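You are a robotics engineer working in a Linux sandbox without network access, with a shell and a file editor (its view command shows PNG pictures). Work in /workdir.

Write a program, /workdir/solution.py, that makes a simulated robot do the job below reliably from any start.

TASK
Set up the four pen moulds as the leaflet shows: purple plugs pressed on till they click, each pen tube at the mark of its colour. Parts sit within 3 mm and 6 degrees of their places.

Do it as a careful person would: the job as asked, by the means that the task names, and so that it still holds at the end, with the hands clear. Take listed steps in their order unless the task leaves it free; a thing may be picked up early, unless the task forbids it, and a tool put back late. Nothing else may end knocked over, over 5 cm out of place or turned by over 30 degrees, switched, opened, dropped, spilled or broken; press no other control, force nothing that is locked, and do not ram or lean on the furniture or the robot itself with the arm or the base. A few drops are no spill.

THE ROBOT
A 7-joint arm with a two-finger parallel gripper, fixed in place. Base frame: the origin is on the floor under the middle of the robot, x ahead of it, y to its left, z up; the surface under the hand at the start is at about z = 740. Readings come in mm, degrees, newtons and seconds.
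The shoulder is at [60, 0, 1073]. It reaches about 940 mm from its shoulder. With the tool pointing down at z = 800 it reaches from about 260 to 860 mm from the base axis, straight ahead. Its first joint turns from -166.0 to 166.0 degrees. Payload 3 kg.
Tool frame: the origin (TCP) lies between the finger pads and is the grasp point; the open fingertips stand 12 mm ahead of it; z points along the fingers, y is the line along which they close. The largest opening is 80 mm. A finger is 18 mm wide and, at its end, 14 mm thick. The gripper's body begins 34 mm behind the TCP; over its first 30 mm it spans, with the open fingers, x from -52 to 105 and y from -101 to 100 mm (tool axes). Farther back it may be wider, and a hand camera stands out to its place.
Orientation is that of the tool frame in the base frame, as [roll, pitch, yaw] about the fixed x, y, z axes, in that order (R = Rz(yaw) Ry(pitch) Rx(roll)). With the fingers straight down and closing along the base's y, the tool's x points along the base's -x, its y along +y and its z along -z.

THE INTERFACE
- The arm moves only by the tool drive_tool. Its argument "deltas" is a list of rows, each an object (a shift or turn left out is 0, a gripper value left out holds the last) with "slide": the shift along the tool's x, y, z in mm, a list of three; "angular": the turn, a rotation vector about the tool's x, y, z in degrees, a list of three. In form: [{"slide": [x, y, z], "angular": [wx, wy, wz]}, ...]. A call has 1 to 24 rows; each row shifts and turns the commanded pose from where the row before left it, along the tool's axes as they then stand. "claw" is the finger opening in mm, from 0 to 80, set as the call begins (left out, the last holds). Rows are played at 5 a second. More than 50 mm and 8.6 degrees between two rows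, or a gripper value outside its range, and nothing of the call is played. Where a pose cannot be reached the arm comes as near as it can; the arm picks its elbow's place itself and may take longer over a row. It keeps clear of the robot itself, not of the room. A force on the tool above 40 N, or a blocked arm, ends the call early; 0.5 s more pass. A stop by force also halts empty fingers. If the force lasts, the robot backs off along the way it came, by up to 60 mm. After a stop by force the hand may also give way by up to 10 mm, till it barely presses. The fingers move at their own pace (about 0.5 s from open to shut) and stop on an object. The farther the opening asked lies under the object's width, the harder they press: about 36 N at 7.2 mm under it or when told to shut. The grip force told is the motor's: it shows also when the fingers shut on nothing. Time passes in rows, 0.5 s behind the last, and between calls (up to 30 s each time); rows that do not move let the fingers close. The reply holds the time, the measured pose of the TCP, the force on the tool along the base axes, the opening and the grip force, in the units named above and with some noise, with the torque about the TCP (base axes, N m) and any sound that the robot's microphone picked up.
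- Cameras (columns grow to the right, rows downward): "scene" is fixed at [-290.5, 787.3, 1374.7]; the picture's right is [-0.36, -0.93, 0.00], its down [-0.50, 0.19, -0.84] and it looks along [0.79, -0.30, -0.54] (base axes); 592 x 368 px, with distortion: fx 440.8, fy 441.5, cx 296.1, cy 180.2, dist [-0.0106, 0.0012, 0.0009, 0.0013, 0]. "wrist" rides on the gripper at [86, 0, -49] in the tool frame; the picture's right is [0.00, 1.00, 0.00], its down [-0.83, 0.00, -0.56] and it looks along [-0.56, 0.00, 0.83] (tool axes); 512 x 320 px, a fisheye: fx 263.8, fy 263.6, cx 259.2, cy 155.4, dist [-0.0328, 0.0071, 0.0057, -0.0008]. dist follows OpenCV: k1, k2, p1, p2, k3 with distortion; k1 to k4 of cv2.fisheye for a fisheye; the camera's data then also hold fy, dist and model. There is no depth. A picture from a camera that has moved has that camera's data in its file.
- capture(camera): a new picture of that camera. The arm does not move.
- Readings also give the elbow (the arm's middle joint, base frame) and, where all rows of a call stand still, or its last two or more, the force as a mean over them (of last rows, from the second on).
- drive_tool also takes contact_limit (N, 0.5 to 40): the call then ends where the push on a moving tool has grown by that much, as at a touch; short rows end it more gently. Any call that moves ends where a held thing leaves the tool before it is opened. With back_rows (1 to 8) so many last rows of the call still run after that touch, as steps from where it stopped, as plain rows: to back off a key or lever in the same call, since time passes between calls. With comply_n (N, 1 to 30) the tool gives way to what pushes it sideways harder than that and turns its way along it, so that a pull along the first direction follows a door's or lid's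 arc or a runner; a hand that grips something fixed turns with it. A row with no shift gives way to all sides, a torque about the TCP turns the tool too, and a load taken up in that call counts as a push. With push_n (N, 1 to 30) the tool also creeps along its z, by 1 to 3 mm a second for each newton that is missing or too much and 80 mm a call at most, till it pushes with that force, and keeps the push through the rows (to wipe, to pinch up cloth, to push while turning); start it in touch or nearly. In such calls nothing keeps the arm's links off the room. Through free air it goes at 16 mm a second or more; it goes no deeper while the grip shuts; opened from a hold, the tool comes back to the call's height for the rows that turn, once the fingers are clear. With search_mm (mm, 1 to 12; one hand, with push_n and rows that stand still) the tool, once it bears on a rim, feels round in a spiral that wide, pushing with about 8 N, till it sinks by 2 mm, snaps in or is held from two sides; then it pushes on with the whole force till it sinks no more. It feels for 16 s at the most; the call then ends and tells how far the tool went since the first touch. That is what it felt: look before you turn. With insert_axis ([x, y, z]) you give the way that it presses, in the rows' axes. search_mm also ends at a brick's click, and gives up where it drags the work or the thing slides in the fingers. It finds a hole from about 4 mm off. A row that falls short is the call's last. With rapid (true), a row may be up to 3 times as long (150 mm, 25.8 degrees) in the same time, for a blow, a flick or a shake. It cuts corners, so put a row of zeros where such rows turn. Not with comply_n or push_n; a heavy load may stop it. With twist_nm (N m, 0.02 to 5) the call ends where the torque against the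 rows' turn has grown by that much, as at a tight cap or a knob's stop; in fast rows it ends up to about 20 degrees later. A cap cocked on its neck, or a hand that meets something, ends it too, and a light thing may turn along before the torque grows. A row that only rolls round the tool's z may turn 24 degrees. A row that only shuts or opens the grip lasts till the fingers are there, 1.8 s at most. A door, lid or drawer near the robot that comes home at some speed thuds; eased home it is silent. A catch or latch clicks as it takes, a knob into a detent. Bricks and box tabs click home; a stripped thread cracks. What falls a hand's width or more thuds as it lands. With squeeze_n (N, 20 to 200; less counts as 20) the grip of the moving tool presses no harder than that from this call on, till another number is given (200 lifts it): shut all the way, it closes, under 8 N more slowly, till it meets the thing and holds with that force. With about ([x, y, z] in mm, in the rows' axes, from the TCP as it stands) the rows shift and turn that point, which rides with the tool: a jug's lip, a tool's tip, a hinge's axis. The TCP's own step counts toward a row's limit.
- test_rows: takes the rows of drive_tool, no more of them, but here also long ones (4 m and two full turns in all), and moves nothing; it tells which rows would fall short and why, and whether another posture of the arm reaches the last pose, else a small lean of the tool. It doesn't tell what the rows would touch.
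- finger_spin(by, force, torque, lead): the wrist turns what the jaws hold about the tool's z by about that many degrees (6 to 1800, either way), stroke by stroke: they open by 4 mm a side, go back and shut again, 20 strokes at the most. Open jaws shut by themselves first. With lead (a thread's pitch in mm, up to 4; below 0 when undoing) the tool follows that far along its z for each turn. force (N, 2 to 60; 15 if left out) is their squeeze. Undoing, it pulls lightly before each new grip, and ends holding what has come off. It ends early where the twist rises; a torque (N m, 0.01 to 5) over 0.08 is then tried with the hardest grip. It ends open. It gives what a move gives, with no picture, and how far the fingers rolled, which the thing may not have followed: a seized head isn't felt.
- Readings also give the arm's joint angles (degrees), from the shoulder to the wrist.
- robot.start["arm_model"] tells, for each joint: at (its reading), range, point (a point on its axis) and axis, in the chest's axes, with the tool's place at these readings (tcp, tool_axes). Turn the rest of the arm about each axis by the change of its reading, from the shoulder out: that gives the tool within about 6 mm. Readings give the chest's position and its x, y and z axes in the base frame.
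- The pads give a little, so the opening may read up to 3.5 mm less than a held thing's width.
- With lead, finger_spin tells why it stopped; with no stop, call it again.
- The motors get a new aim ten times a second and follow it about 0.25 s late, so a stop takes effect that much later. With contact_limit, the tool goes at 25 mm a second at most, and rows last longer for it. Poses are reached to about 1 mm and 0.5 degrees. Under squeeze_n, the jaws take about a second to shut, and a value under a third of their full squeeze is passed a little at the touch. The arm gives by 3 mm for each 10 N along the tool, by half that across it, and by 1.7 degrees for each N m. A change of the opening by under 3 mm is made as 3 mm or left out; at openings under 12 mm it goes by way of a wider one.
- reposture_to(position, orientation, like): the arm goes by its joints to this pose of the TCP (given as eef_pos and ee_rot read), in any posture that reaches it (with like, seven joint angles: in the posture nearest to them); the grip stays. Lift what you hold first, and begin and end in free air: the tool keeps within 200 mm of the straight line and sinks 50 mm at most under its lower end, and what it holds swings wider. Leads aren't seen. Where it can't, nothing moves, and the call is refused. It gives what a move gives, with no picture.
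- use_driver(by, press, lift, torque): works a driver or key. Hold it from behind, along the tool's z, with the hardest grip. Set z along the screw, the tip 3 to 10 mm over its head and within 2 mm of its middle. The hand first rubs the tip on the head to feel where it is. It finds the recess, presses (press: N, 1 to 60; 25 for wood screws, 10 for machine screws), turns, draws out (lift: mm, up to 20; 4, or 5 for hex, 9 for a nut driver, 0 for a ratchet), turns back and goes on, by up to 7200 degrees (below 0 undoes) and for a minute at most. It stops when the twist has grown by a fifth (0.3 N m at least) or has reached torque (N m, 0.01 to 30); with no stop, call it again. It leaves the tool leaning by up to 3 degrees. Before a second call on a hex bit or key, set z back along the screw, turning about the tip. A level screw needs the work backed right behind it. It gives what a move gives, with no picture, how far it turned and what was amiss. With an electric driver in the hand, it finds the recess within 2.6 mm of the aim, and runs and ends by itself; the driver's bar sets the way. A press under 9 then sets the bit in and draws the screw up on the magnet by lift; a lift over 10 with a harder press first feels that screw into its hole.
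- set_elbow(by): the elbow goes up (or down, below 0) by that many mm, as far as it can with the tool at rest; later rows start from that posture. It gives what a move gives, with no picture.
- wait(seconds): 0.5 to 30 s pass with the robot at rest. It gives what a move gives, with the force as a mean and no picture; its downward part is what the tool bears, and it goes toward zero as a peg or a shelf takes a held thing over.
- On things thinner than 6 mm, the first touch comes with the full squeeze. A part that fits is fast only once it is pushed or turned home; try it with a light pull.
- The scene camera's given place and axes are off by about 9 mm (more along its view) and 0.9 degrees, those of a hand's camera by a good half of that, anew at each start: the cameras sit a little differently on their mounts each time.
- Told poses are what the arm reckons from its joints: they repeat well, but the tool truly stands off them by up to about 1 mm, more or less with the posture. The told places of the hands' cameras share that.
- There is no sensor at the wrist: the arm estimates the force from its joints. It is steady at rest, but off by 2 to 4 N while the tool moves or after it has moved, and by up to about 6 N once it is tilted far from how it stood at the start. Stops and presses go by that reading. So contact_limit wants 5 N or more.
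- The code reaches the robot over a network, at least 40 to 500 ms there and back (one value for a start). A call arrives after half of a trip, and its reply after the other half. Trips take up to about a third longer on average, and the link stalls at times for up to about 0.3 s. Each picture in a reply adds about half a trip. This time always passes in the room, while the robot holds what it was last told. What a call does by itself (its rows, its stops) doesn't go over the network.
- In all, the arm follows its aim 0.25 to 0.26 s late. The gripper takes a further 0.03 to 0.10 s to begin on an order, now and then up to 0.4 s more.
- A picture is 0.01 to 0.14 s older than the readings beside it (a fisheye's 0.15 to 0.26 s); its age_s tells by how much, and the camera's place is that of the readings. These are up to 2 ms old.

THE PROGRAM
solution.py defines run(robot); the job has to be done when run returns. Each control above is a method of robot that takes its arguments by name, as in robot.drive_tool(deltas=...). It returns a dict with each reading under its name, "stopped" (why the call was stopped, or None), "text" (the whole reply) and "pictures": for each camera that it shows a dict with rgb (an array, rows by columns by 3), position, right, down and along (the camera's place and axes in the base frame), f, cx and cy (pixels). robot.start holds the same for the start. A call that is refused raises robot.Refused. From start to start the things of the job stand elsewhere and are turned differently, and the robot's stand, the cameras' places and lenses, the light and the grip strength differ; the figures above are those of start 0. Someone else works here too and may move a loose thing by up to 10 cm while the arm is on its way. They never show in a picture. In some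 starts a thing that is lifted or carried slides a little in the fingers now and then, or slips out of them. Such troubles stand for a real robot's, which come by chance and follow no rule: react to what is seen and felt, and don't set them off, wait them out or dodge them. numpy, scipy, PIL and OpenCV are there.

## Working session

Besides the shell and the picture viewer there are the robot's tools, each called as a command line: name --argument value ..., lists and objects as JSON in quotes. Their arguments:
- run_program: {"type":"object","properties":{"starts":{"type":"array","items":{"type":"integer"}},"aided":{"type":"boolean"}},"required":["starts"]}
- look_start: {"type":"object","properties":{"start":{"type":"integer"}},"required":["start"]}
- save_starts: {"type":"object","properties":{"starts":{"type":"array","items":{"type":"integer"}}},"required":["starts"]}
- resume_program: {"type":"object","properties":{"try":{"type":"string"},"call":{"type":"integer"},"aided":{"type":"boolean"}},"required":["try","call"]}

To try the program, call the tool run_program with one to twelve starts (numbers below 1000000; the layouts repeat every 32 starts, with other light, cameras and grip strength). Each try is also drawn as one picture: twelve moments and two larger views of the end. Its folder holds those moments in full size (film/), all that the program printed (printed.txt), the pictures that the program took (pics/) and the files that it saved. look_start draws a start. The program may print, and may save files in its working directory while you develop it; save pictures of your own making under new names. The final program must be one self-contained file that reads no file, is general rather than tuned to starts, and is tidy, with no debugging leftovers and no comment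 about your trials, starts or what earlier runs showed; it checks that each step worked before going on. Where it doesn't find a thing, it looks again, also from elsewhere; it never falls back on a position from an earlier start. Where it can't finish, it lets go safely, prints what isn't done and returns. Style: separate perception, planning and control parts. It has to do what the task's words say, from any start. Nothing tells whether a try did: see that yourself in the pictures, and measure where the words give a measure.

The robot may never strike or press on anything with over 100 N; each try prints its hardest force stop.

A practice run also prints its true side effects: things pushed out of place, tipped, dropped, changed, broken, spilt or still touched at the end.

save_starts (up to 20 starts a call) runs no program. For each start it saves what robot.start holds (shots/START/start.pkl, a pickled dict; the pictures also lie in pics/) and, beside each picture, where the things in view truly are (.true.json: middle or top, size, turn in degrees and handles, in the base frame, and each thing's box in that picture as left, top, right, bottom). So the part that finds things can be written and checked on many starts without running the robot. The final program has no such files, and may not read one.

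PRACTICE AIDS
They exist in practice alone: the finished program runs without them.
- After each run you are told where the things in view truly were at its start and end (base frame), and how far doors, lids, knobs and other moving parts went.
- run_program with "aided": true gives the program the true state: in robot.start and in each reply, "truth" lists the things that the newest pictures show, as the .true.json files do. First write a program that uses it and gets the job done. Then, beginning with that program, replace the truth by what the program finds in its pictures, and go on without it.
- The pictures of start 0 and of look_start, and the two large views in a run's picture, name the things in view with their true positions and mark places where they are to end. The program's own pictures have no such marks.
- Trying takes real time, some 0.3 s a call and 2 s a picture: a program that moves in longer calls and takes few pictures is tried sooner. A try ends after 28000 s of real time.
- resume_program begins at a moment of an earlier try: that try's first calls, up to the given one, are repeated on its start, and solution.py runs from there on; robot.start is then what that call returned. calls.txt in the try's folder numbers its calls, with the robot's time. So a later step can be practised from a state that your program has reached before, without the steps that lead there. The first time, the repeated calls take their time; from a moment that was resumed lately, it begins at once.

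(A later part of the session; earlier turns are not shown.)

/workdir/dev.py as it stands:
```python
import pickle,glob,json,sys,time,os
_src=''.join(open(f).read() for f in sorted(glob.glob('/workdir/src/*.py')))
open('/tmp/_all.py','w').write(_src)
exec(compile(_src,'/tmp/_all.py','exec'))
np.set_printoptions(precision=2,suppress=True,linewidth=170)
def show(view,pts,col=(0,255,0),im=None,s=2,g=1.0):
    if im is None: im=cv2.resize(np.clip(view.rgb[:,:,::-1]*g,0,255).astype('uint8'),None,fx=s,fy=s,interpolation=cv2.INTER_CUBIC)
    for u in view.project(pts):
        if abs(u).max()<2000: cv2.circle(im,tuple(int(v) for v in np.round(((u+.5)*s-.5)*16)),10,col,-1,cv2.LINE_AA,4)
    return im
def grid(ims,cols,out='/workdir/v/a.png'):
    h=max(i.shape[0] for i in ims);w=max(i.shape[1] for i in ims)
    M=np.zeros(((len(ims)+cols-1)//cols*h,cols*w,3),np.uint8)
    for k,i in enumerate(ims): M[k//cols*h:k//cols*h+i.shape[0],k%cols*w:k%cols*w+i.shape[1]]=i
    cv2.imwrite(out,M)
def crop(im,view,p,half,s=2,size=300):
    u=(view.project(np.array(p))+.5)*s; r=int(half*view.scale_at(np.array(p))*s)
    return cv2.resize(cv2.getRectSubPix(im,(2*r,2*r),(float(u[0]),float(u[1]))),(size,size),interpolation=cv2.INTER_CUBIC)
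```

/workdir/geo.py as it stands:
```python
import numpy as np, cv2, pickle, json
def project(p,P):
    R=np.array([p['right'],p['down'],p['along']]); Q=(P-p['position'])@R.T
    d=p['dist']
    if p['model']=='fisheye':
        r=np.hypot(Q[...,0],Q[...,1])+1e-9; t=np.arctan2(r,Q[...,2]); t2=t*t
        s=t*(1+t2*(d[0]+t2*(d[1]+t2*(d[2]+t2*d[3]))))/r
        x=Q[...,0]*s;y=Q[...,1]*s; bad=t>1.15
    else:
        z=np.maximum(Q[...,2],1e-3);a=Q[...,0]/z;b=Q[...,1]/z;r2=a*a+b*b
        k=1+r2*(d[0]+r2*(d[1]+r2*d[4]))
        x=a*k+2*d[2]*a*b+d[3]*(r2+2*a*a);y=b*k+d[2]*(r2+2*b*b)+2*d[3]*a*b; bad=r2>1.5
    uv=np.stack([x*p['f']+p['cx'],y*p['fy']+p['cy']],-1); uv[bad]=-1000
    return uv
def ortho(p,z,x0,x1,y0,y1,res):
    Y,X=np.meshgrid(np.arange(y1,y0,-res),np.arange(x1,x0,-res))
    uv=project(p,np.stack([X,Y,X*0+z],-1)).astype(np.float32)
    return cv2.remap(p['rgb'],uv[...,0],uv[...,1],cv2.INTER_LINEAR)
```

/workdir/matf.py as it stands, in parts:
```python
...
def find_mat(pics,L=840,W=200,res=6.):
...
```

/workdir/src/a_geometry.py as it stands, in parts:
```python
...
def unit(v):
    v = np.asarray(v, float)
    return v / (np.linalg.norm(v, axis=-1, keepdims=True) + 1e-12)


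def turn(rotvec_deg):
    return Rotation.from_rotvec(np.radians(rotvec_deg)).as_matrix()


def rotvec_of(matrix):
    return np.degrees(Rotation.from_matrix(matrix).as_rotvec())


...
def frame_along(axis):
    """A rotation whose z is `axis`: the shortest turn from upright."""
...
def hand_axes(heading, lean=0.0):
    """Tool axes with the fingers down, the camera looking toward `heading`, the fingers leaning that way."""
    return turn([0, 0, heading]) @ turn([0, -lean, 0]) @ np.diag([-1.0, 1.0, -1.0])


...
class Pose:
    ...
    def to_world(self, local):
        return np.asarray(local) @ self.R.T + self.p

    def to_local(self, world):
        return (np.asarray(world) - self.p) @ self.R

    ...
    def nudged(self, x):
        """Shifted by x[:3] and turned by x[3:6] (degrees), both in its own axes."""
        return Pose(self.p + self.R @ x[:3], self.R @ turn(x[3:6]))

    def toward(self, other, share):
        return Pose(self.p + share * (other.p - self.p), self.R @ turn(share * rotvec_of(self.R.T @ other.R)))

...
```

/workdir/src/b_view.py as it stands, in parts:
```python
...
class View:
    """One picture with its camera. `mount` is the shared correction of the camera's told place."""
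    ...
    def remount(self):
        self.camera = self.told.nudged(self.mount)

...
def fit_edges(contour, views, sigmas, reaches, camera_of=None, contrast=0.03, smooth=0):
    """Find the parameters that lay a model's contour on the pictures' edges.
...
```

View /workdir/v/a.png

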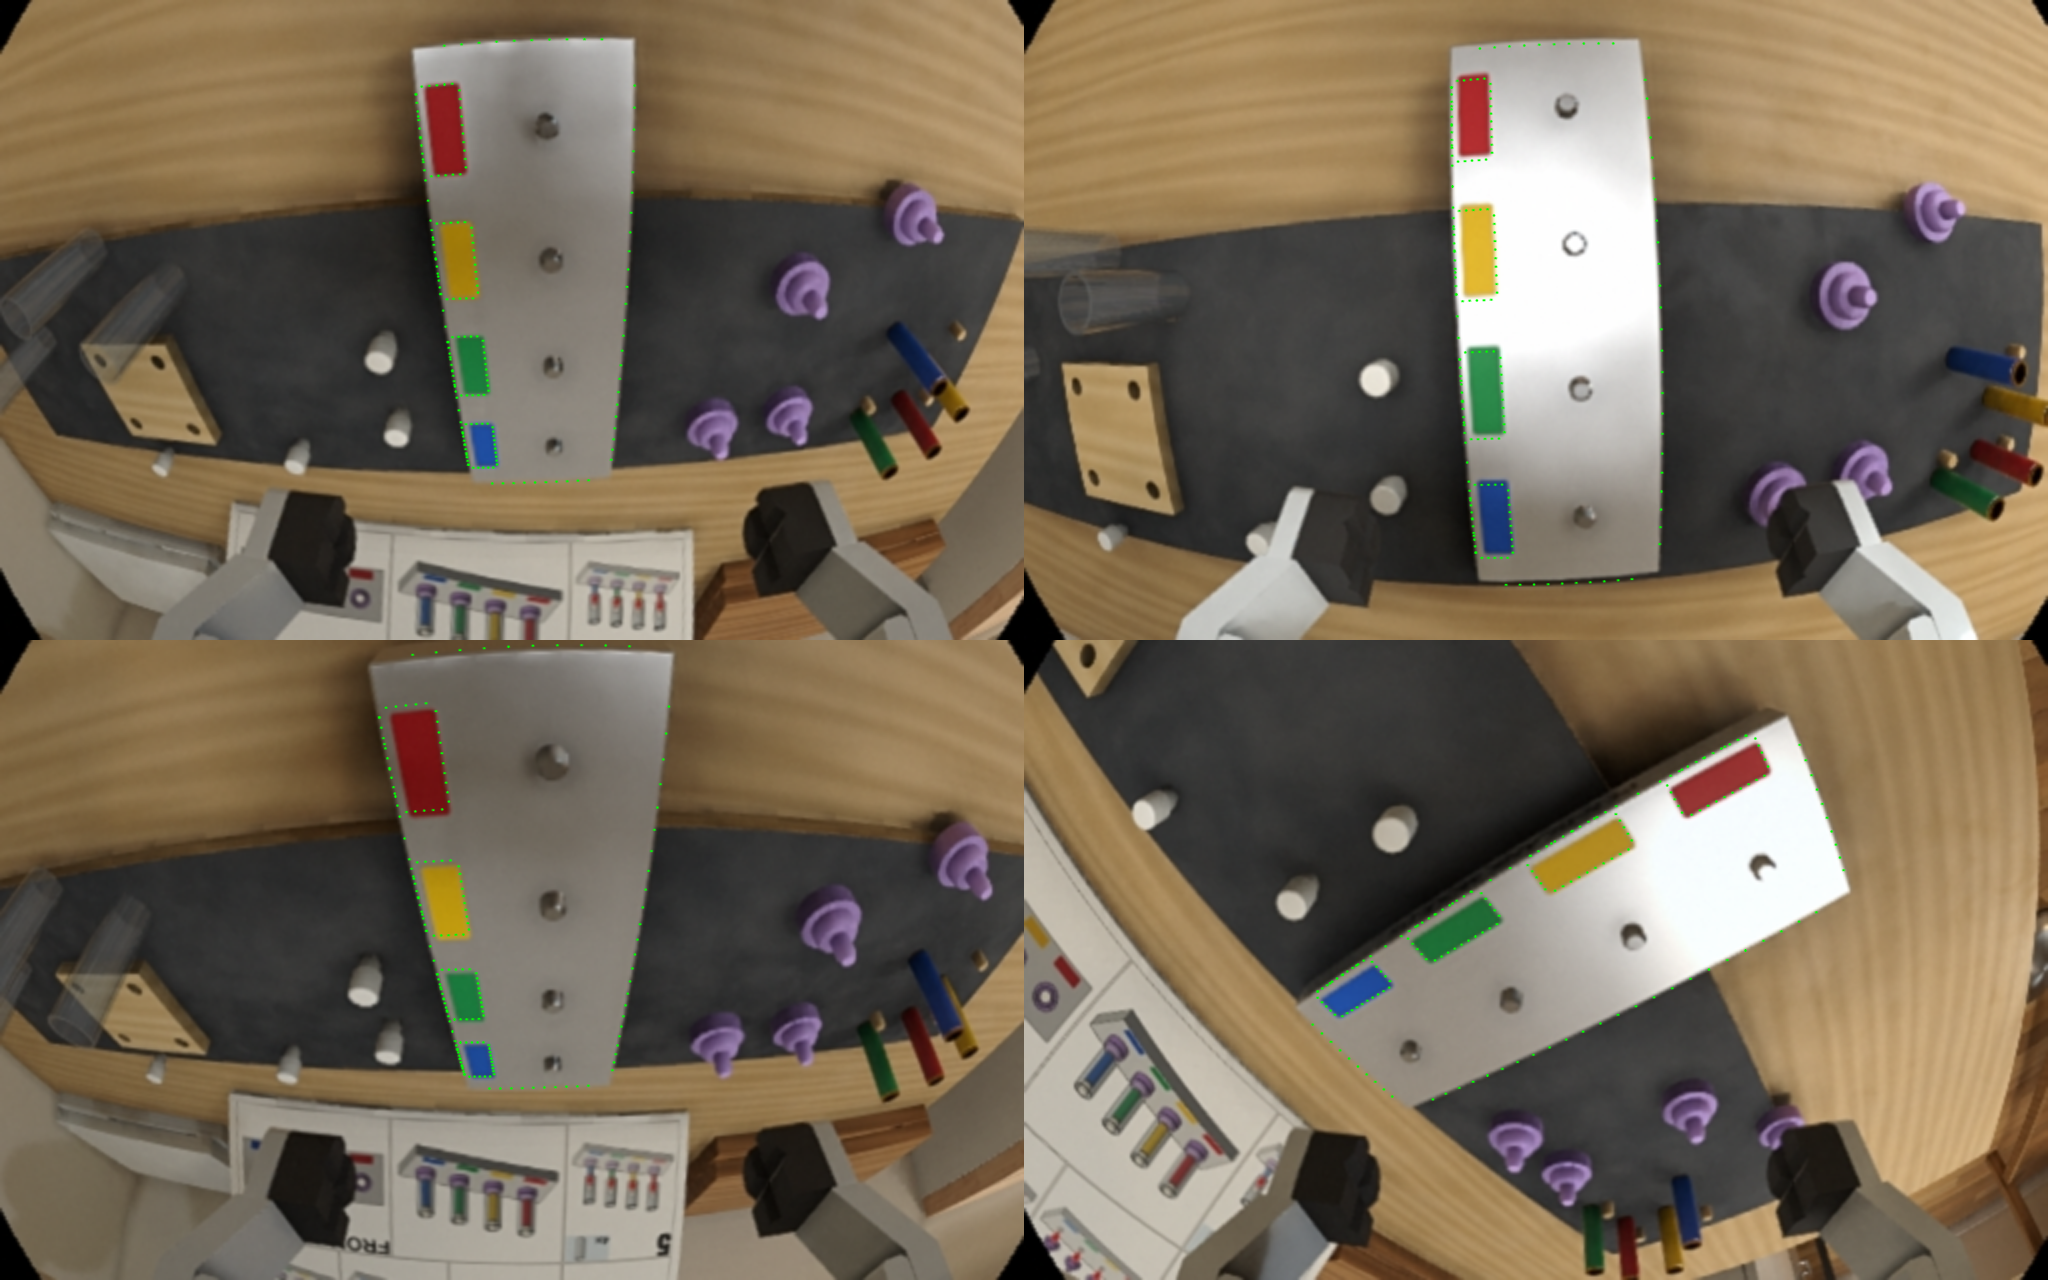

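```bash
cd /workdir; cat > t1.py <<'E'
from dev import *
mount=np.zeros(6)
D='runs/005_start25/'
def L(n): return View(pickle.load(open(D+n+'.pkl','rb'))['pictures']['wrist'],mount)
V=[L(f'b{k}') for k in range(9)]+[L(n) for n in ('s0','s1','s2','s3','s4','g0')]
B=Pose(np.array([655,80,772.]),turn([0,0,3]))
def rect(cx,cy,a,b,step):
    P=[];T=[]
    for s in(-1,1):
        t=np.linspace(-.85,.85,step[0]);P.append(np.c_[cx+a*t,cy+s*b+0*t,0*t]);T.append(np.tile([1,0,0],(len(t),1)))
        t=np.linspace(-.7,.7,step[1]);P.append(np.c_[cx+s*a+0*t,cy+b*t,0*t]);T.append(np.tile([0,1,0],(len(t),1)))
    return np.vstack(P),np.vstack(T)
def contour(x,view,full):
    b=B.nudged(x[:6]); L=[rect(c*(1+x[15]/90),-33+x[12],20+x[13],9+x[14],(8,8)) for c in(-93,-31,31,93)]+[rect(0,0,130+x[16],45+x[17],(12,8))]
    P=np.vstack([l[0] for l in L]);T=np.vstack([l[1] for l in L])
    view.focal=F0*(1+x[18]/260+np.array([0,x[22]/260]));view.middle=M0+x[19:21];view.dist[0]=K0+x[21]/100
    return b.to_world(P),T@b.R.T,np.ones(len(P),bool)
F0=V[0].focal.copy();M0=V[0].middle.copy();K0=V[0].dist[0]
for intr in ([0]*5,[3,3,3,2,1]):
  f=fit_edges(contour,V,[5,5,3,2,2,3, 5,5,5,1,1,1, 3,3,3,1,1,1]+intr,[16,16,12,12,10,8,8,6,6,4,3,2,2,2],camera_of=lambda x,v:v.told.nudged(x[6:12]))
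  print(f)
  mount[:]=f.x[6:12]
  for v in V:v.remount()
  print(B.nudged(f.x[:6]).p)
  x0=f.x.copy()
  for v in V:
    g=fit_edges(lambda x,v,full:contour(x0+np.r_[x,np.zeros(17)],v,full),[v],[3,3,0,0,0,3],[4,2,2]); print(g.x[[0,1,5]],round(g.support,2),end=' | ')
  print()
E
time python3 t1.py
```

```text
Fit(x=array([ 0.54, -0.2 ,  1.2 , -0.37, -0.77, -0.59, -5.49, -1.1 ,  4.63,  0.22, -0.41,  0.09, -2.39, -0.14,  0.14,  0.02, -0.93, -0.47,  0.  ,  0.  ,  0.  ,  0.  ,  0.  ]), support=0.8379009962081909, count=2333, spread=array([0.06, 0.09, 0.17, 0.13, 0.04, 0.05, 0.13, 0.17, 0.18, 0.04, 0.03, 0.05, 0.08, 0.04, 0.04, 0.08, 0.12, 0.08, 0.  , 0.  , 0.  , 0.  , 0.  ]))
[655.55  79.83 773.2 ]
[-0.12  0.41  0.11] 0.96 | [-0.1  -0.17 -0.01] 0.97 | [ 0.77 -0.04  0.  ] 0.89 | [-0.2  -0.34 -0.13] 0.95 | [-0.03  0.81  0.  ] 0.96 | [ 0.17 -0.01 -0.01] 0.97 | [ 0.31 -1.59 -0.14] 0.98 | [-0.51  0.88  0.21] 0.94 | [ 0.29 -0.06 -0.14] 0.9 | [-0.34  0.06 -0.08] 0.89 | [ 0.07  0.05 -0.03] 0.93 | [ 0.3   0.1  -0.15] 0.92 | [ 0.22 -0.62 -0.26] 0.86 | [-0.16 -0.06  0.32] 0.89 | [-0.   -0.15 -0.02] 0.96 | 
Fit(x=array([ 0.55, -0.2 ,  1.38, -0.23, -0.75, -0.6 , -5.43, -1.12,  5.29,  0.65, -0.64,  0.08, -2.41, -0.14,  0.14,  0.12, -0.75, -0.46, -0.9 , -0.93, -1.94, -0.12, -0.17]), support=0.8375635147094727, count=2332, spread=array([0.06, 0.09, 0.18, 0.15, 0.05, 0.05, 0.15, 0.19, 0.33, 0.2 , 0.26, 0.05, 0.08, 0.04, 0.04, 0.09, 0.15, 0.08, 0.48, 1.22, 0.95, 0.16, 0.22]))
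[655.56  79.83 773.38]
[-0.16  0.37  0.1 ] 0.96 | [-0.11 -0.2   0.03] 0.97 | [ 0.72 -0.06 -0.01] 0.9 | [-0.17 -0.39 -0.13] 0.95 | [-0.    0.78  0.03] 0.96 | [ 0.15  0.01 -0.01] 0.97 | [ 0.3  -1.61 -0.14] 0.98 | [-0.53  0.92  0.23] 0.94 | [ 0.29 -0.03 -0.14] 0.9 | [-0.32  0.04 -0.05] 0.9 | [ 0.06  0.05 -0.03] 0.93 | [ 0.31  0.1  -0.13] 0.91 | [ 0.21 -0.51 -0.31] 0.87 | [-0.13 -0.07  0.3 ] 0.89 | [-0.04 -0.12 -0.02] 0.96 | 
real	0m4.141s
user	0m5.709s
sys	0m0.084s
```

```bash
cd /workdir; cat > src/e_kin.py <<'E'


# ======================================================================================================
# Planning: the arm's kinematics
# ======================================================================================================

class Kinematics:
    """Forward and inverse kinematics for many poses at once, from the robot's own arm model."""

    ELBOW_STRAIGHT = 30.0

    def __init__(self, start):
        model = start["arm_model"]
        chest = Pose(np.array(start["chest position"], float), np.array(start["chest axes"], float).T)
        self.at = np.array(model["at"], float)
        self.points = chest.to_world(model["point"])
        self.axes = unit(np.array(model["axis"]) @ chest.R.T)
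        self.tool = Pose(chest.to_world(model["tcp"]),
                         Rotation.from_euler("xyz", start["ee_rot"], degrees=True).as_matrix())
        self.low, self.high = (np.array(model["range"], float) + (5, -5)).T
        self.low[3] = max(self.low[3], self.ELBOW_STRAIGHT)

    def forward(self, q):
        """TCP positions and axes, and each joint's point and axis, for rows of joint angles."""
        q = np.atleast_2d(q)
        R, t = np.tile(np.eye(3), (len(q), 1, 1)), np.zeros((len(q), 3))
        points, axes = [], []
        for i in range(7):
            points.append(R @ self.points[i] + t)
            axes.append(R @ self.axes[i])
            R = R @ turn((q[:, i] - self.at[i])[:, None] * self.axes[i])
            t = points[-1] - R @ self.points[i]
        return R @ self.tool.p + t, R @ self.tool.R, np.stack(points, 1), np.stack(axes, 1)

    def solve(self, poses, seed=None):
        """Joint angles for each pose, with the elbow kept up, and whether they reach it."""
        p, R = np.array([pose.p for pose in poses]), np.array([pose.R for pose in poses])
        q = self._seed(p, R) if seed is None else np.array(np.broadcast_to(seed, (len(p), 7)))
        for step in range(40):
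            tcp, axes, pivots, spins = self.forward(q)
            error = np.hstack([(p - tcp) / 300, np.radians(rotvec_of(R @ axes.transpose(0, 2, 1)))])
            J = np.concatenate([np.cross(spins, tcp[:, None] - pivots) / 300, spins], 2).transpose(0, 2, 1)
            room = np.minimum(q - self.low, self.high - q)
            ease = np.clip(room / 15, 0.05, 1)
            inverse = ease[:, :, None] * J.transpose(0, 2, 1) @ np.linalg.inv(
                (J * ease[:, None]) @ J.transpose(0, 2, 1) + 2e-3 * np.eye(6))
            wish = np.radians(np.clip(1 - room / 25, 0, 1) * np.sign((self.low + self.high) / 2 - q) * 4)
            wish[:, 2] -= 0.15 * np.radians(q[:, 2])
            wish *= step < 28
            move = np.degrees(wish + (inverse @ (error - (J @ wish[..., None])[..., 0])[..., None])[..., 0])
            q = np.clip(q + move / np.maximum(np.abs(move).max(1, keepdims=True) / 20, 1), self.low, self.high)
        return q, np.linalg.norm(error, axis=1) < 0.004

    def _seed(self, p, R):
        bearing = np.degrees(np.arctan2(p[:, 1], p[:, 0]))
        upright = np.array([frame_along(-r[:, 2]).T @ r[:, 0] for r in R])
        heading = np.degrees(np.arctan2(-upright[:, 1], -upright[:, 0]))
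        centre = (self.low[6] + self.high[6]) / 2
        q = np.tile([0.0, 25, 0, 110, 0, 45, 0], (len(p), 1))
        q[:, 0] = bearing
        q[:, 6] = np.clip((bearing - heading - centre + 180) % 360 - 180 + centre, self.low[6], self.high[6])
        return q
E
cat > src/h_arm.py <<'E'


# ======================================================================================================
# Control: the arm
# ======================================================================================================

class Trouble(Exception):
    """A step did not work; the job looks again and decides what to do."""


class Arm:
    """Moves the tool to poses in the base frame and keeps the latest readings."""

    def __init__(self, robot):
        self.robot = robot
        self.kinematics = Kinematics(robot.start)
        self.mount = np.zeros(6)
        self._read(robot.start)
        self.aim = self.pose

    def _read(self, reply):
        self.pose = Pose(np.array(reply["eef_pos"], float),
                         Rotation.from_euler("xyz", reply["ee_rot"], degrees=True).as_matrix())
        self.force = np.array(reply["wrist_force"], float)
        self.gap = float(reply["finger_gap"])
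        self.joints = np.array(reply["joint angles"], float)
        self.stopped = reply.get("stopped")
        self.text = reply.get("text", "")

    def _rows(self, poses, pace=45.0, spin=8.0):
        rows, last = [], self.aim
        for pose in poses:
            count = int(max(np.linalg.norm(pose.p - last.p) / pace,
                            np.linalg.norm(rotvec_of(last.R.T @ pose.R)) / spin)) + 1
            stops = [last.toward(pose, i / count) for i in range(count + 1)]
            rows += [({"slide": a.to_local(b.p).tolist(), "angular": rotvec_of(a.R.T @ b.R).tolist()}, b)
                     for a, b in zip(stops, stops[1:])]
            last = pose
        return rows

    def move(self, *poses, pace=45.0, still=0, **options):
        """Drive through the poses, `pace` mm a row at most. False if the robot stopped early."""
        poses = poses or (self.aim,)
        rows = self._rows(poses, pace) + [({"slide": [0, 0, 0]}, poses[-1])] * still
        for i in range(0, len(rows), 24):
            chunk = rows[i:i + 24]
            self._read(self.robot.drive_tool(deltas=[row for row, _ in chunk], **options))
            self.aim = chunk[-1][1]
            if self.stopped:
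                self.aim = self.pose
                return False
        return True

    def rest(self, seconds=0.5):
        self._read(self.robot.wait(seconds=seconds))

    def look(self):
        """A picture from the hand's camera, with the arm at rest."""
        self.rest()
        return View(self.robot.capture(camera="wrist")["pictures"]["wrist"], self.mount, self.pose, self.gap)

    def route(self, goal, joints):
        """Waypoints on the straight line to `goal` that turn the tool the way its joints allow."""
        count = int(np.abs(joints - self.joints)[4:].max() / 30) + 1
        shares = np.arange(1, count) / count
        axes = self.kinematics.forward(self.joints + np.outer(np.r_[shares, 1], joints - self.joints))[1]
        return [Pose(self.aim.p + s * (goal.p - self.aim.p), R) for s, R in zip(shares, axes)] + [goal]
E
cat > build.py <<'E'
import glob,sys
src=''.join(open(f).read() for f in sorted(glob.glob('/workdir/src/*.py')))
for f in sys.argv[1:]: src+='\n\n'+open(f).read()
open('/workdir/solution.py','w').write(src)
compile(src,'solution.py','exec')
E
python3 - <<'E'
import json
from matf import *
M={s:[float(x) for x in find_mat([pickle.load(open(f'shots/{s}/start.pkl','rb'))['pictures']['scene']])[1:]] for s in range(32)}
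src=open('geo.py').read()+open('matf.py').read().split('\n',1)[1].split("if __name__")[0]
open('d_collect.py','w').write(src+'''
def run(robot):
    arm=Arm(robot); K=arm.kinematics
    b=find_mat([robot.start['pictures']['scene']]); R=turn([0,0,b[1]]); mat=Pose(R@[b[2],b[3],752],R)
    out=[]
    def visit(p,R,name):
        for k in range(12):
            g=Pose(p-25*k*unit(p*[1,1,0]),R); q,ok=K.solve([g])
            if ok[0] and q[0,3]>45: break
        arm.move(*arm.route(g,q[0]))
        if arm.stopped or np.linalg.norm(arm.pose.p-g.p)>3: print(name,k,arm.stopped,q.round(),arm.joints)
        arm.rest(); r=robot.capture(camera='wrist')
        out.append(dict(name=name,pic=r['pictures']['wrist'],p=arm.pose.p,R=arm.pose.R,gap=arm.gap,q=arm.joints,qplan=q[0],truth=r['truth']))
    for x,y,z,h,l in [(-120,380,230,0,0),(-120,190,230,0,0),(-120,0,230,0,0),(-120,-190,230,0,0),(-120,-370,230,0,0),
                      (60,-350,230,0,-12),(20,-280,210,-80,0),(60,-140,230,0,-12),(60,80,230,0,-12),(60,300,230,0,-12),(0,320,210,80,0)]:
        visit(mat.to_world([x,y,z]),hand_axes(b[1]+h,l),'s')
    B=np.array([t for t in robot.start['truth'] if t['name']=='pen mould base'][0]['centre'])+[0,0,8]
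    az=np.degrees(np.arctan2(B[1],B[0]))
    for h,l,d in [(110,0,220),(90,-25,220),(50,10,230),(0,-25,210),(0,15,250),(-50,10,230),(-80,-25,220),(-90,0,220)]:
        R=hand_axes(az+h,l); visit(B-d*R@[-.562,0,.827]-R@[86,0,-49],R,'c')
    pickle.dump(dict(views=out,start=robot.start,mat=(mat.p,mat.R)),open('data.pkl','wb'))
''')
E
python3 build.py d_collect.py
```

```text
(no output)
```

run_program --starts '[25,10,8]' --aided true

```text
start 25: the program ran to its end; ended at 71 s after 57 calls; force stops 0; side effects: none; picture: runs/007_start25/film.png
truly, at the start (base frame, mm): pen mould base middle [655.0, 80.0, 766.0], turned 3.0 degrees; pen tube middle [747.0, 362.0, 782.0], turned -69.0 degrees; top stopper middle [808.0, -224.0, 764.0], turned 144.0 degrees; clear sleeve middle [628.0, -363.0, 792.0], turned 140.0 degrees; pen tube middle [711.0, 367.0, 782.0], turned 123.0 degrees; top stopper middle [683.0, -2.0, 764.0], turned -78.0 degrees; clear sleeve middle [617.0, -205.0, 792.0], turned -26.0 degrees; pen tube middle [761.0, 325.0, 782.0], turned -114.0 degrees; top stopper middle [779.0, -82.0, 764.0], turned -70.0 degrees; clear sleeve middle [692.0, -316.0, 792.0], turned -117.0 degrees; pen tube middle [683.0, 324.0, 782.0], turned -88.0 degrees; top stopper middle [742.0, -2.0, 764.0], turned 19.0 degrees; clear sleeve middle [644.0, -142.0, 792.0], turned 48.0 degrees; foot plug middle [597.0, 295.0, 769.0], turned -70.0 degrees; foot plug middle [645.0, 227.0, 769.0], turned -59.0 degrees; foot plug middle [745.0, 252.0, 769.0], turned 50.0 degrees
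truly, at the end (base frame, mm): pen mould base middle [655.0, 80.0, 766.0], turned 3.0 degrees; top stopper middle [808.0, -224.0, 764.0], turned 144.0 degrees; clear sleeve middle [628.0, -363.0, 792.0], turned 140.0 degrees; pen tube middle [711.0, 367.0, 782.0], turned 123.0 degrees; top stopper middle [683.0, -2.0, 764.0], turned -78.0 degrees; clear sleeve middle [617.0, -205.0, 792.0], turned -26.0 degrees; pen tube middle [761.0, 325.0, 782.0], turned -114.0 degrees; top stopper middle [779.0, -82.0, 764.0], turned -70.0 degrees; clear sleeve middle [692.0, -316.0, 792.0], turned -117.0 degrees; pen tube middle [683.0, 324.0, 782.0], turned -88.0 degrees; top stopper middle [742.0, -2.0, 764.0], turned 19.0 degrees; clear sleeve middle [644.0, -142.0, 792.0], turned 48.0 degrees; foot plug middle [597.0, 295.0, 769.0], turned -70.0 degrees; foot plug middle [645.0, 227.0, 769.0], turned -59.0 degrees; foot plug middle [745.0, 252.0, 769.0], turned 50.0 degrees; foot plug middle [752.0, 196.0, 769.0], turned 2.0 degrees

start 10: the program ran to its end; ended at 63 s after 57 calls; force stops 0; side effects: none; picture: runs/007_start10/film.png
truly, at the start (base frame, mm): pen mould base middle [582.0, 381.0, 767.0], turned -45.0 degrees; pen tube middle [333.0, 713.0, 782.0], turned -74.0 degrees; top stopper middle [533.0, 294.0, 747.0], turned -44.0 degrees; clear sleeve middle [909.0, 170.0, 792.0], turned 109.0 degrees; pen tube middle [307.0, 744.0, 748.0], turned -141.0 degrees; top stopper middle [822.0, 61.0, 764.0], turned -122.0 degrees; clear sleeve middle [786.0, 167.0, 792.0], turned -73.0 degrees; pen tube middle [393.0, 642.0, 782.0], turned -166.0 degrees; top stopper middle [674.0, 457.0, 764.0], turned -24.0 degrees; clear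 sleeve middle [880.0, 329.0, 754.0], turned 135.0 degrees; pen tube middle [318.0, 566.0, 782.0], turned -113.0 degrees; top stopper middle [846.0, 165.0, 764.0], turned -26.0 degrees; clear sleeve middle [632.0, 136.0, 755.0], turned 136.0 degrees; foot plug middle [362.0, 540.0, 769.0], turned -94.0 degrees; foot plug middle [462.0, 520.0, 769.0], turned 45.0 degrees; foot plug middle [420.0, 602.0, 769.0], turned -143.0 degrees
truly, at the end (base frame, mm): pen mould base middle [582.0, 381.0, 767.0], turned -45.0 degrees; pen tube middle [333.0, 713.0, 782.0], turned -74.0 degrees; top stopper middle [533.0, 294.0, 747.0], turned -44.0 degrees; clear sleeve middle [909.0, 170.0, 792.0], turned 109.0 degrees; pen tube middle [307.0, 744.0, 748.0], turned -141.0 degrees; top stopper middle [822.0, 61.0, 764.0], turned -122.0 degrees; clear sleeve middle [786.0, 167.0, 792.0], turned -73.0 degrees; pen tube middle [393.0, 642.0, 782.0], turned -166.0 degrees; top stopper middle [674.0, 457.0, 764.0], turned -24.0 degrees; clear sleeve middle [880.0, 329.0, 754.0], turned 135.0 degrees; pen tube middle [318.0, 566.0, 782.0], turned -113.0 degrees; top stopper middle [846.0, 165.0, 764.0], turned -26.0 degrees; clear sleeve middle [632.0, 136.0, 755.0], turned 136.0 degrees; foot plug middle [362.0, 540.0, 769.0], turned -94.0 degrees; foot plug middle [462.0, 520.0, 769.0], turned 45.0 degrees; foot plug middle [420.0, 602.0, 769.0], turned -143.0 degrees

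start 8: the program ran to its end; ended at 80 s after 57 calls; force stops 0; side effects: none; picture: runs/007_start8/film.png
truly, at the start (base frame, mm): pen mould base middle [370.0, 522.0, 767.0], turned -45.0 degrees; pen tube middle [158.0, 844.0, 782.0], turned -45.0 degrees; top stopper middle [330.0, 385.0, 747.0], turned 134.0 degrees; clear sleeve middle [458.0, 259.0, 755.0], turned -45.0 degrees; pen tube middle [132.0, 786.0, 782.0], turned -71.0 degrees; top stopper middle [542.0, 264.0, 764.0], turned -171.0 degrees; clear sleeve middle [606.0, 275.0, 792.0], turned 171.0 degrees; pen tube middle [219.0, 816.0, 782.0], turned -79.0 degrees; top stopper middle [584.0, 519.0, 752.0], turned -81.0 degrees; clear sleeve middle [754.0, 390.0, 755.0], turned 131.0 degrees; pen tube middle [81.0, 663.0, 748.0], turned -46.0 degrees; top stopper middle [679.0, 206.0, 747.0], turned 50.0 degrees; clear sleeve middle [557.0, 151.0, 754.0], turned 138.0 degrees; foot plug middle [205.0, 706.0, 769.0], turned 45.0 degrees; foot plug middle [209.0, 634.0, 769.0], turned -45.0 degrees; foot plug middle [250.0, 752.0, 769.0], turned 45.0 degrees
truly, at the end (base frame, mm): pen mould base middle [370.0, 522.0, 767.0], turned -45.0 degrees; pen tube middle [158.0, 844.0, 782.0], turned -45.0 degrees; top stopper middle [330.0, 385.0, 747.0], turned 134.0 degrees; clear sleeve middle [458.0, 259.0, 755.0], turned -45.0 degrees; pen tube middle [132.0, 786.0, 782.0], turned -71.0 degrees; top stopper middle [542.0, 264.0, 764.0], turned -171.0 degrees; clear sleeve middle [606.0, 275.0, 792.0], turned 171.0 degrees; pen tube middle [219.0, 816.0, 782.0], turned -79.0 degrees; top stopper middle [584.0, 519.0, 752.0], turned -81.0 degrees; clear sleeve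 middle [754.0, 390.0, 755.0], turned 131.0 degrees; pen tube middle [81.0, 663.0, 748.0], turned -46.0 degrees; top stopper middle [679.0, 206.0, 747.0], turned 50.0 degrees; clear sleeve middle [557.0, 151.0, 754.0], turned 138.0 degrees; foot plug middle [205.0, 706.0, 769.0], turned 45.0 degrees; foot plug middle [209.0, 634.0, 769.0], turned -45.0 degrees; foot plug middle [250.0, 752.0, 769.0], turned 45.0 degrees
```

```bash
ls /workdir/runs
```

```text
002_start1
004_start1
005_start25
006_start9
007_start10
007_start25
007_start8
```

```bash
cd /workdir; cat >> dev.py <<'E'
def load(path,mount=None):
    d=pickle.load(open(path+'/data.pkl','rb')); mount=np.zeros(6) if mount is None else mount
    V=[]
    for o in d['views']:
        v=View(o['pic'],mount,Pose(o['p'],o['R']),o['gap']); v.q=o['q']; v.name=o['name']; v.qplan=o.get('qplan'); v.truth=o.get('truth'); V.append(v)
    return d,V,mount
E
cat > t2.py <<'E'
from dev import *
def rect(cx,cy,a,b,step):
    P=[];T=[]
    for s in(-1,1):
        t=np.linspace(-.85,.85,step[0]);P.append(np.c_[cx+a*t,cy+s*b+0*t,0*t]);T.append(np.tile([1,0,0],(len(t),1)))
        t=np.linspace(-.7,.7,step[1]);P.append(np.c_[cx+s*a+0*t,cy+b*t,0*t]);T.append(np.tile([0,1,0],(len(t),1)))
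    return np.vstack(P),np.vstack(T)
L=[rect(c,-35.3,20,9,(8,6)) for c in(-93,-31,31,93)]+[rect(0,0,129.3,44.5,(12,8))]
P=np.vstack([l[0] for l in L]);T=np.vstack([l[1] for l in L])
for run in sys.argv[1:]:
  d,V,mount=load(run)
  t=[t for t in d['start']['truth'] if t['name']=='pen mould base'][0]
  B=Pose(np.array(t['centre'])+[0,0,7],turn([0,0,t['yaw']]))
  K=Kinematics(d['start'])
  V=[v for v in V if np.linalg.norm(v.told.p-B.p)<380]
  print(run,len(V),t)
  for v in V:
    _,_,pv,ax=K.forward(v.q); v.pv=pv[0];v.ax=ax[0]
  def contour(x,view,full):
    b=B.nudged(x[:6]); return b.to_world(P),T@b.R.T,np.ones(len(P),bool)
  def cam(x,v):
    c=v.told.nudged(x[6:12]); w=x[12:19,None]*v.ax
    return Pose(c.p+np.cross(np.radians(w),c.p-v.pv).sum(0),turn(w.sum(0))@c.R)
  for jo in ([0]*7,[0]+[.3]*5+[0]):
    f=fit_edges(contour,V,[5,5,3,2,2,3, 5,5,5,1,1,1]+jo,[16,12,8,6,4,3,2,2],camera_of=cam)
    print(f.x,f.support,'\n',f.spread)
    for v in V: v.camera=cam(f.x,v)
    print(B.nudged(f.x[:6]).p)
    x0=f.x.copy()
    for v in V:
      g=fit_edges(lambda x,v,full:contour(x0+np.r_[x,np.zeros(13)],v,full),[v],[3,3,0,0,0,3],[4,2,2]); print(v.name,g.x[[0,1,5]],end=' | ')
    print()
print(np.array([np.r_[v.q,v.qplan].round() for v in V]))
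E
time python3 t2.py runs/007*
```

```text
runs/007_start10 15 {'name': 'pen mould base', 'centre': [582.0, 381.0, 767.0], 'size': [260.0, 90.0, 30.0], 'yaw': -45.0, 'tilt': 0, 'foot_top_z': [752.0, 782.0]}
[-0.09 -0.85 -1.53  0.3   0.06 -0.01  1.6  -1.15 -1.85  0.08  0.16  0.25  0.    0.    0.    0.    0.    0.    0.  ] 0.9267853498458862 
 [0.06 0.05 0.18 0.16 0.05 0.04 0.18 0.23 0.19 0.05 0.04 0.03 0.   0.   0.   0.   0.   0.   0.  ]
[581.34 380.46 772.47]
s [-0.02 -0.39  0.05] | s [ 0.18 -0.52  0.02] | s [ 0.1  -0.72 -0.12] | s [0. 0. 0.] | s [-0.16 -0.03  0.04] | s [-0.15  0.09  0.03] | s [0. 0. 0.] | c [-0.4   0.09  0.04] | c [ 0.04 -0.03  0.03] | c [-0.13 -0.15  0.08] | c [-0.11  0.03  0.05] | c [ 0.59 -0.53  0.16] | c [ 0.95 -0.18 -0.13] | c [-0.01  0.18 -0.02] | c [ 0.15 -0.03 -0.13] | 
[ 0.1   0.29  0.57  0.5   0.04 -0.05  1.46 -1.18 -1.65  0.06  0.2   0.37  0.   -0.18  0.02 -0.05 -0.09  0.04  0.  ] 0.9380073547363281 
 [0.72 0.28 0.72 0.16 0.06 0.07 0.19 0.24 0.27 0.06 0.04 0.04 0.   0.08 0.06 0.05 0.02 0.06 0.  ]
[582.27 381.13 774.57]
s [-0.31 -0.2   0.04] | s [ 0.24 -0.35  0.04] | s [ 0.31 -0.66 -0.08] | s [0. 0. 0.] | s [ 0.03 -0.03  0.02] | s [-0.19  0.03  0.01] | s [0. 0. 0.] | c [-0.2  -0.05  0.04] | c [-0.01  0.08  0.01] | c [-0.19 -0.08  0.13] | c [ 0.09 -0.04  0.02] | c [ 0.11 -0.19  0.17] | c [ 0.26 -0.   -0.08] | c [ 0.08  0.08 -0.03] | c [-0.18  0.02 -0.1 ] | 
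runs/007_start25 15 {'name': 'pen mould base', 'centre': [655.0, 80.0, 766.0], 'size': [260.0, 90.0, 30.0], 'yaw': 3.0, 'tilt': 1, 'foot_top_z': [749.0, 782.0]}
[ 0.42 -0.3  -0.71 -0.28 -0.77 -0.58 -5.76 -1.45  5.28  0.25 -0.35  0.17  0.    0.    0.    0.    0.    0.    0.  ] 0.9490981101989746 
 [0.06 0.05 0.17 0.14 0.06 0.04 0.18 0.24 0.18 0.06 0.04 0.03 0.   0.   0.   0.   0.   0.   0.  ]
[655.44  79.72 772.29]
s [ 0.16 -0.27 -0.06] | s [ 0.11  0.07 -0.06] | s [0. 0. 0.] | s [-0.03 -0.15 -0.01] | s [-0.07 -0.11  0.06] | s [-0.28  0.41 -0.12] | s [0. 0. 0.] | c [-0.1   0.02  0.09] | c [0.01 0.06 0.01] | c [-0.07 -0.17 -0.08] | c [-0.02  0.01 -0.05] | c [ 0.31 -0.19 -0.05] | c [0.26 0.32 0.04] | c [0.13 0.07 0.  ] | c [-0.06 -0.08  0.04] | 
[ 0.38 -1.22 -0.25 -0.34 -0.75 -0.68 -5.9  -1.47  5.14  0.2  -0.33  0.2   0.   -0.01 -0.07 -0.02 -0.02  0.08  0.  ] 0.9510366916656494 
 [0.39 0.78 0.68 0.14 0.08 0.08 0.19 0.25 0.3  0.07 0.04 0.04 0.   0.08 0.07 0.05 0.02 0.05 0.  ]
[655.44  78.8  772.75]
s [ 0.18 -0.3  -0.05] | s [ 0.09  0.07 -0.04] | s [0. 0. 0.] | s [-0.08 -0.07  0.03] | s [-0.07 -0.07  0.08] | s [-0.16  0.28 -0.13] | s [0. 0. 0.] | c [-0.16  0.02  0.08] | c [ 0.11  0.03 -0.01] | c [-0.09 -0.13 -0.06] | c [ 0.09 -0.04 -0.04] | c [ 0.05 -0.09 -0.02] | c [0.28 0.23 0.02] | c [0.05 0.1  0.03] | c [-0.11 -0.11  0.05] | 
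runs/007_start8 16 {'name': 'pen mould base', 'centre': [370.0, 522.0, 767.0], 'size': [260.0, 90.0, 30.0], 'yaw': -45.0, 'tilt': 0, 'foot_top_z': [752.0, 782.0]}
[  0.72  -0.13  -0.7    0.37   0.01  -0.1    0.54   0.31 -12.19  -0.34   0.48  -0.35   0.     0.     0.     0.     0.     0.     0.  ] 0.9369299411773682 
 [0.06 0.05 0.19 0.16 0.05 0.04 0.17 0.24 0.2  0.05 0.04 0.02 0.   0.   0.   0.   0.   0.   0.  ]
[370.42 521.4  773.3 ]
s [ 0.13 -0.22  0.05] | s [ 0.08 -0.55  0.  ] | s [-0.42 -0.46  0.04] | s [0. 0. 0.] | s [0.18 0.09 0.05] | s [0.11 0.14 0.09] | s [-0.16 -0.07 -0.06] | s [0. 0. 0.] | c [-0.22 -0.02 -0.01] | c [0.13 0.2  0.  ] | c [-0.47 -0.36  0.07] | c [ 0.   -0.06  0.06] | c [-0.45 -0.66  0.1 ] | c [ 0.11 -0.02 -0.02] | c [ 0.18 -0.    0.02] | c [ 0.25  0.14 -0.15] | 
[  0.32   1.     1.2    0.63   0.08  -0.05   0.43   0.27 -12.    -0.36   0.5   -0.46   0.    -0.16  -0.01  -0.06   0.08   0.04   0.  ] 0.9281005859375 
 [0.85 0.42 0.73 0.16 0.06 0.09 0.18 0.25 0.26 0.06 0.04 0.04 0.   0.08 0.08 0.06 0.03 0.06 0.  ]
[370.93 522.48 775.2 ]
s [ 0.05 -0.1   0.04] | s [ 0.19 -0.32  0.  ] | s [-0.12 -0.24  0.05] | s [0. 0. 0.] | s [0.26 0.   0.07] | s [-0.    0.11  0.12] | s [-0.7  -0.09 -0.04] | s [0. 0. 0.] | c [-0.06 -0.   -0.03] | c [ 0.04  0.13 -0.02] | c [-0.27 -0.04  0.05] | c [-0.16 -0.09  0.06] | c [-0.16 -0.2   0.08] | c [ 0.28  0.03 -0.05] | c [0.21 0.09 0.03] | c [ 0.13 -0.01 -0.17] | 
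[[  63.   14.   15.  115.   -5.   52.   34.   78.   13.    0.  115.   -0.   52.   31.]
 [  51.    2.    8.  130.   -0.   48.   14.   59.    2.    0.  130.   -0.   48.   13.]
 [  40.    0.   -1.  132.   -0.   48.   -8.   38.    0.    0.  132.   -0.   47.   -8.]
 [  52.   29.  -23.   97.   13.   57.   58.   32.   27.    0.   98.   -0.   56.   66.]
 [  49.   38.   -6.   75.    3.   80.   -4.   45.   37.    0.   75.   -0.   79.   -2.]
 [  62.   44.   -0.   64.    3.   84.   14.   62.   44.    0.   64.    3.   84.   15.]
 [  75.   47.    2.   59.    4.   84.   30.   76.   47.    0.   59.    6.   84.   29.]
 [  73.   48.   14.   64.  -11.   70.  -41.   81.   47.    0.   64.   -0.   69.  -45.]
 [  41.   24.   16.  112.   -9.   46. -103.   56.   23.    0.  112.   -0.   45. -109.]
 [  61.   25.    6.  109.  -33.   57.  -57.   68.   25.   -1.  109.  -29.   56.  -59.]
 [  41.   14.   12.  129.   10.   31.  -60.   52.   14.    1.  129.   14.   32.  -63.]
 [  58.   40.    0.   81.    2.   83.    3.   58.   41.    0.   81.    2.   83.    3.]
 [  60.    5.   -1.  144.   -5.   16.   10.   60.    5.    0.  145.   -5.   15.   10.]
 [  72.   16.   -6.  126.  -13.   34.   72.   67.   16.   -1.  126.  -15.   35.   74.]
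 [  54.   25.   -3.  108.   31.   57.   57.   50.   25.    2.  108.   29.   56.   58.]
 [  73.   23.  -10.  113.    6.   45.   94.   65.   22.   -3.  113.    1.   44.   97.]]
real	0m1.550s
user	0m1.626s
sys	0m0.128s
```

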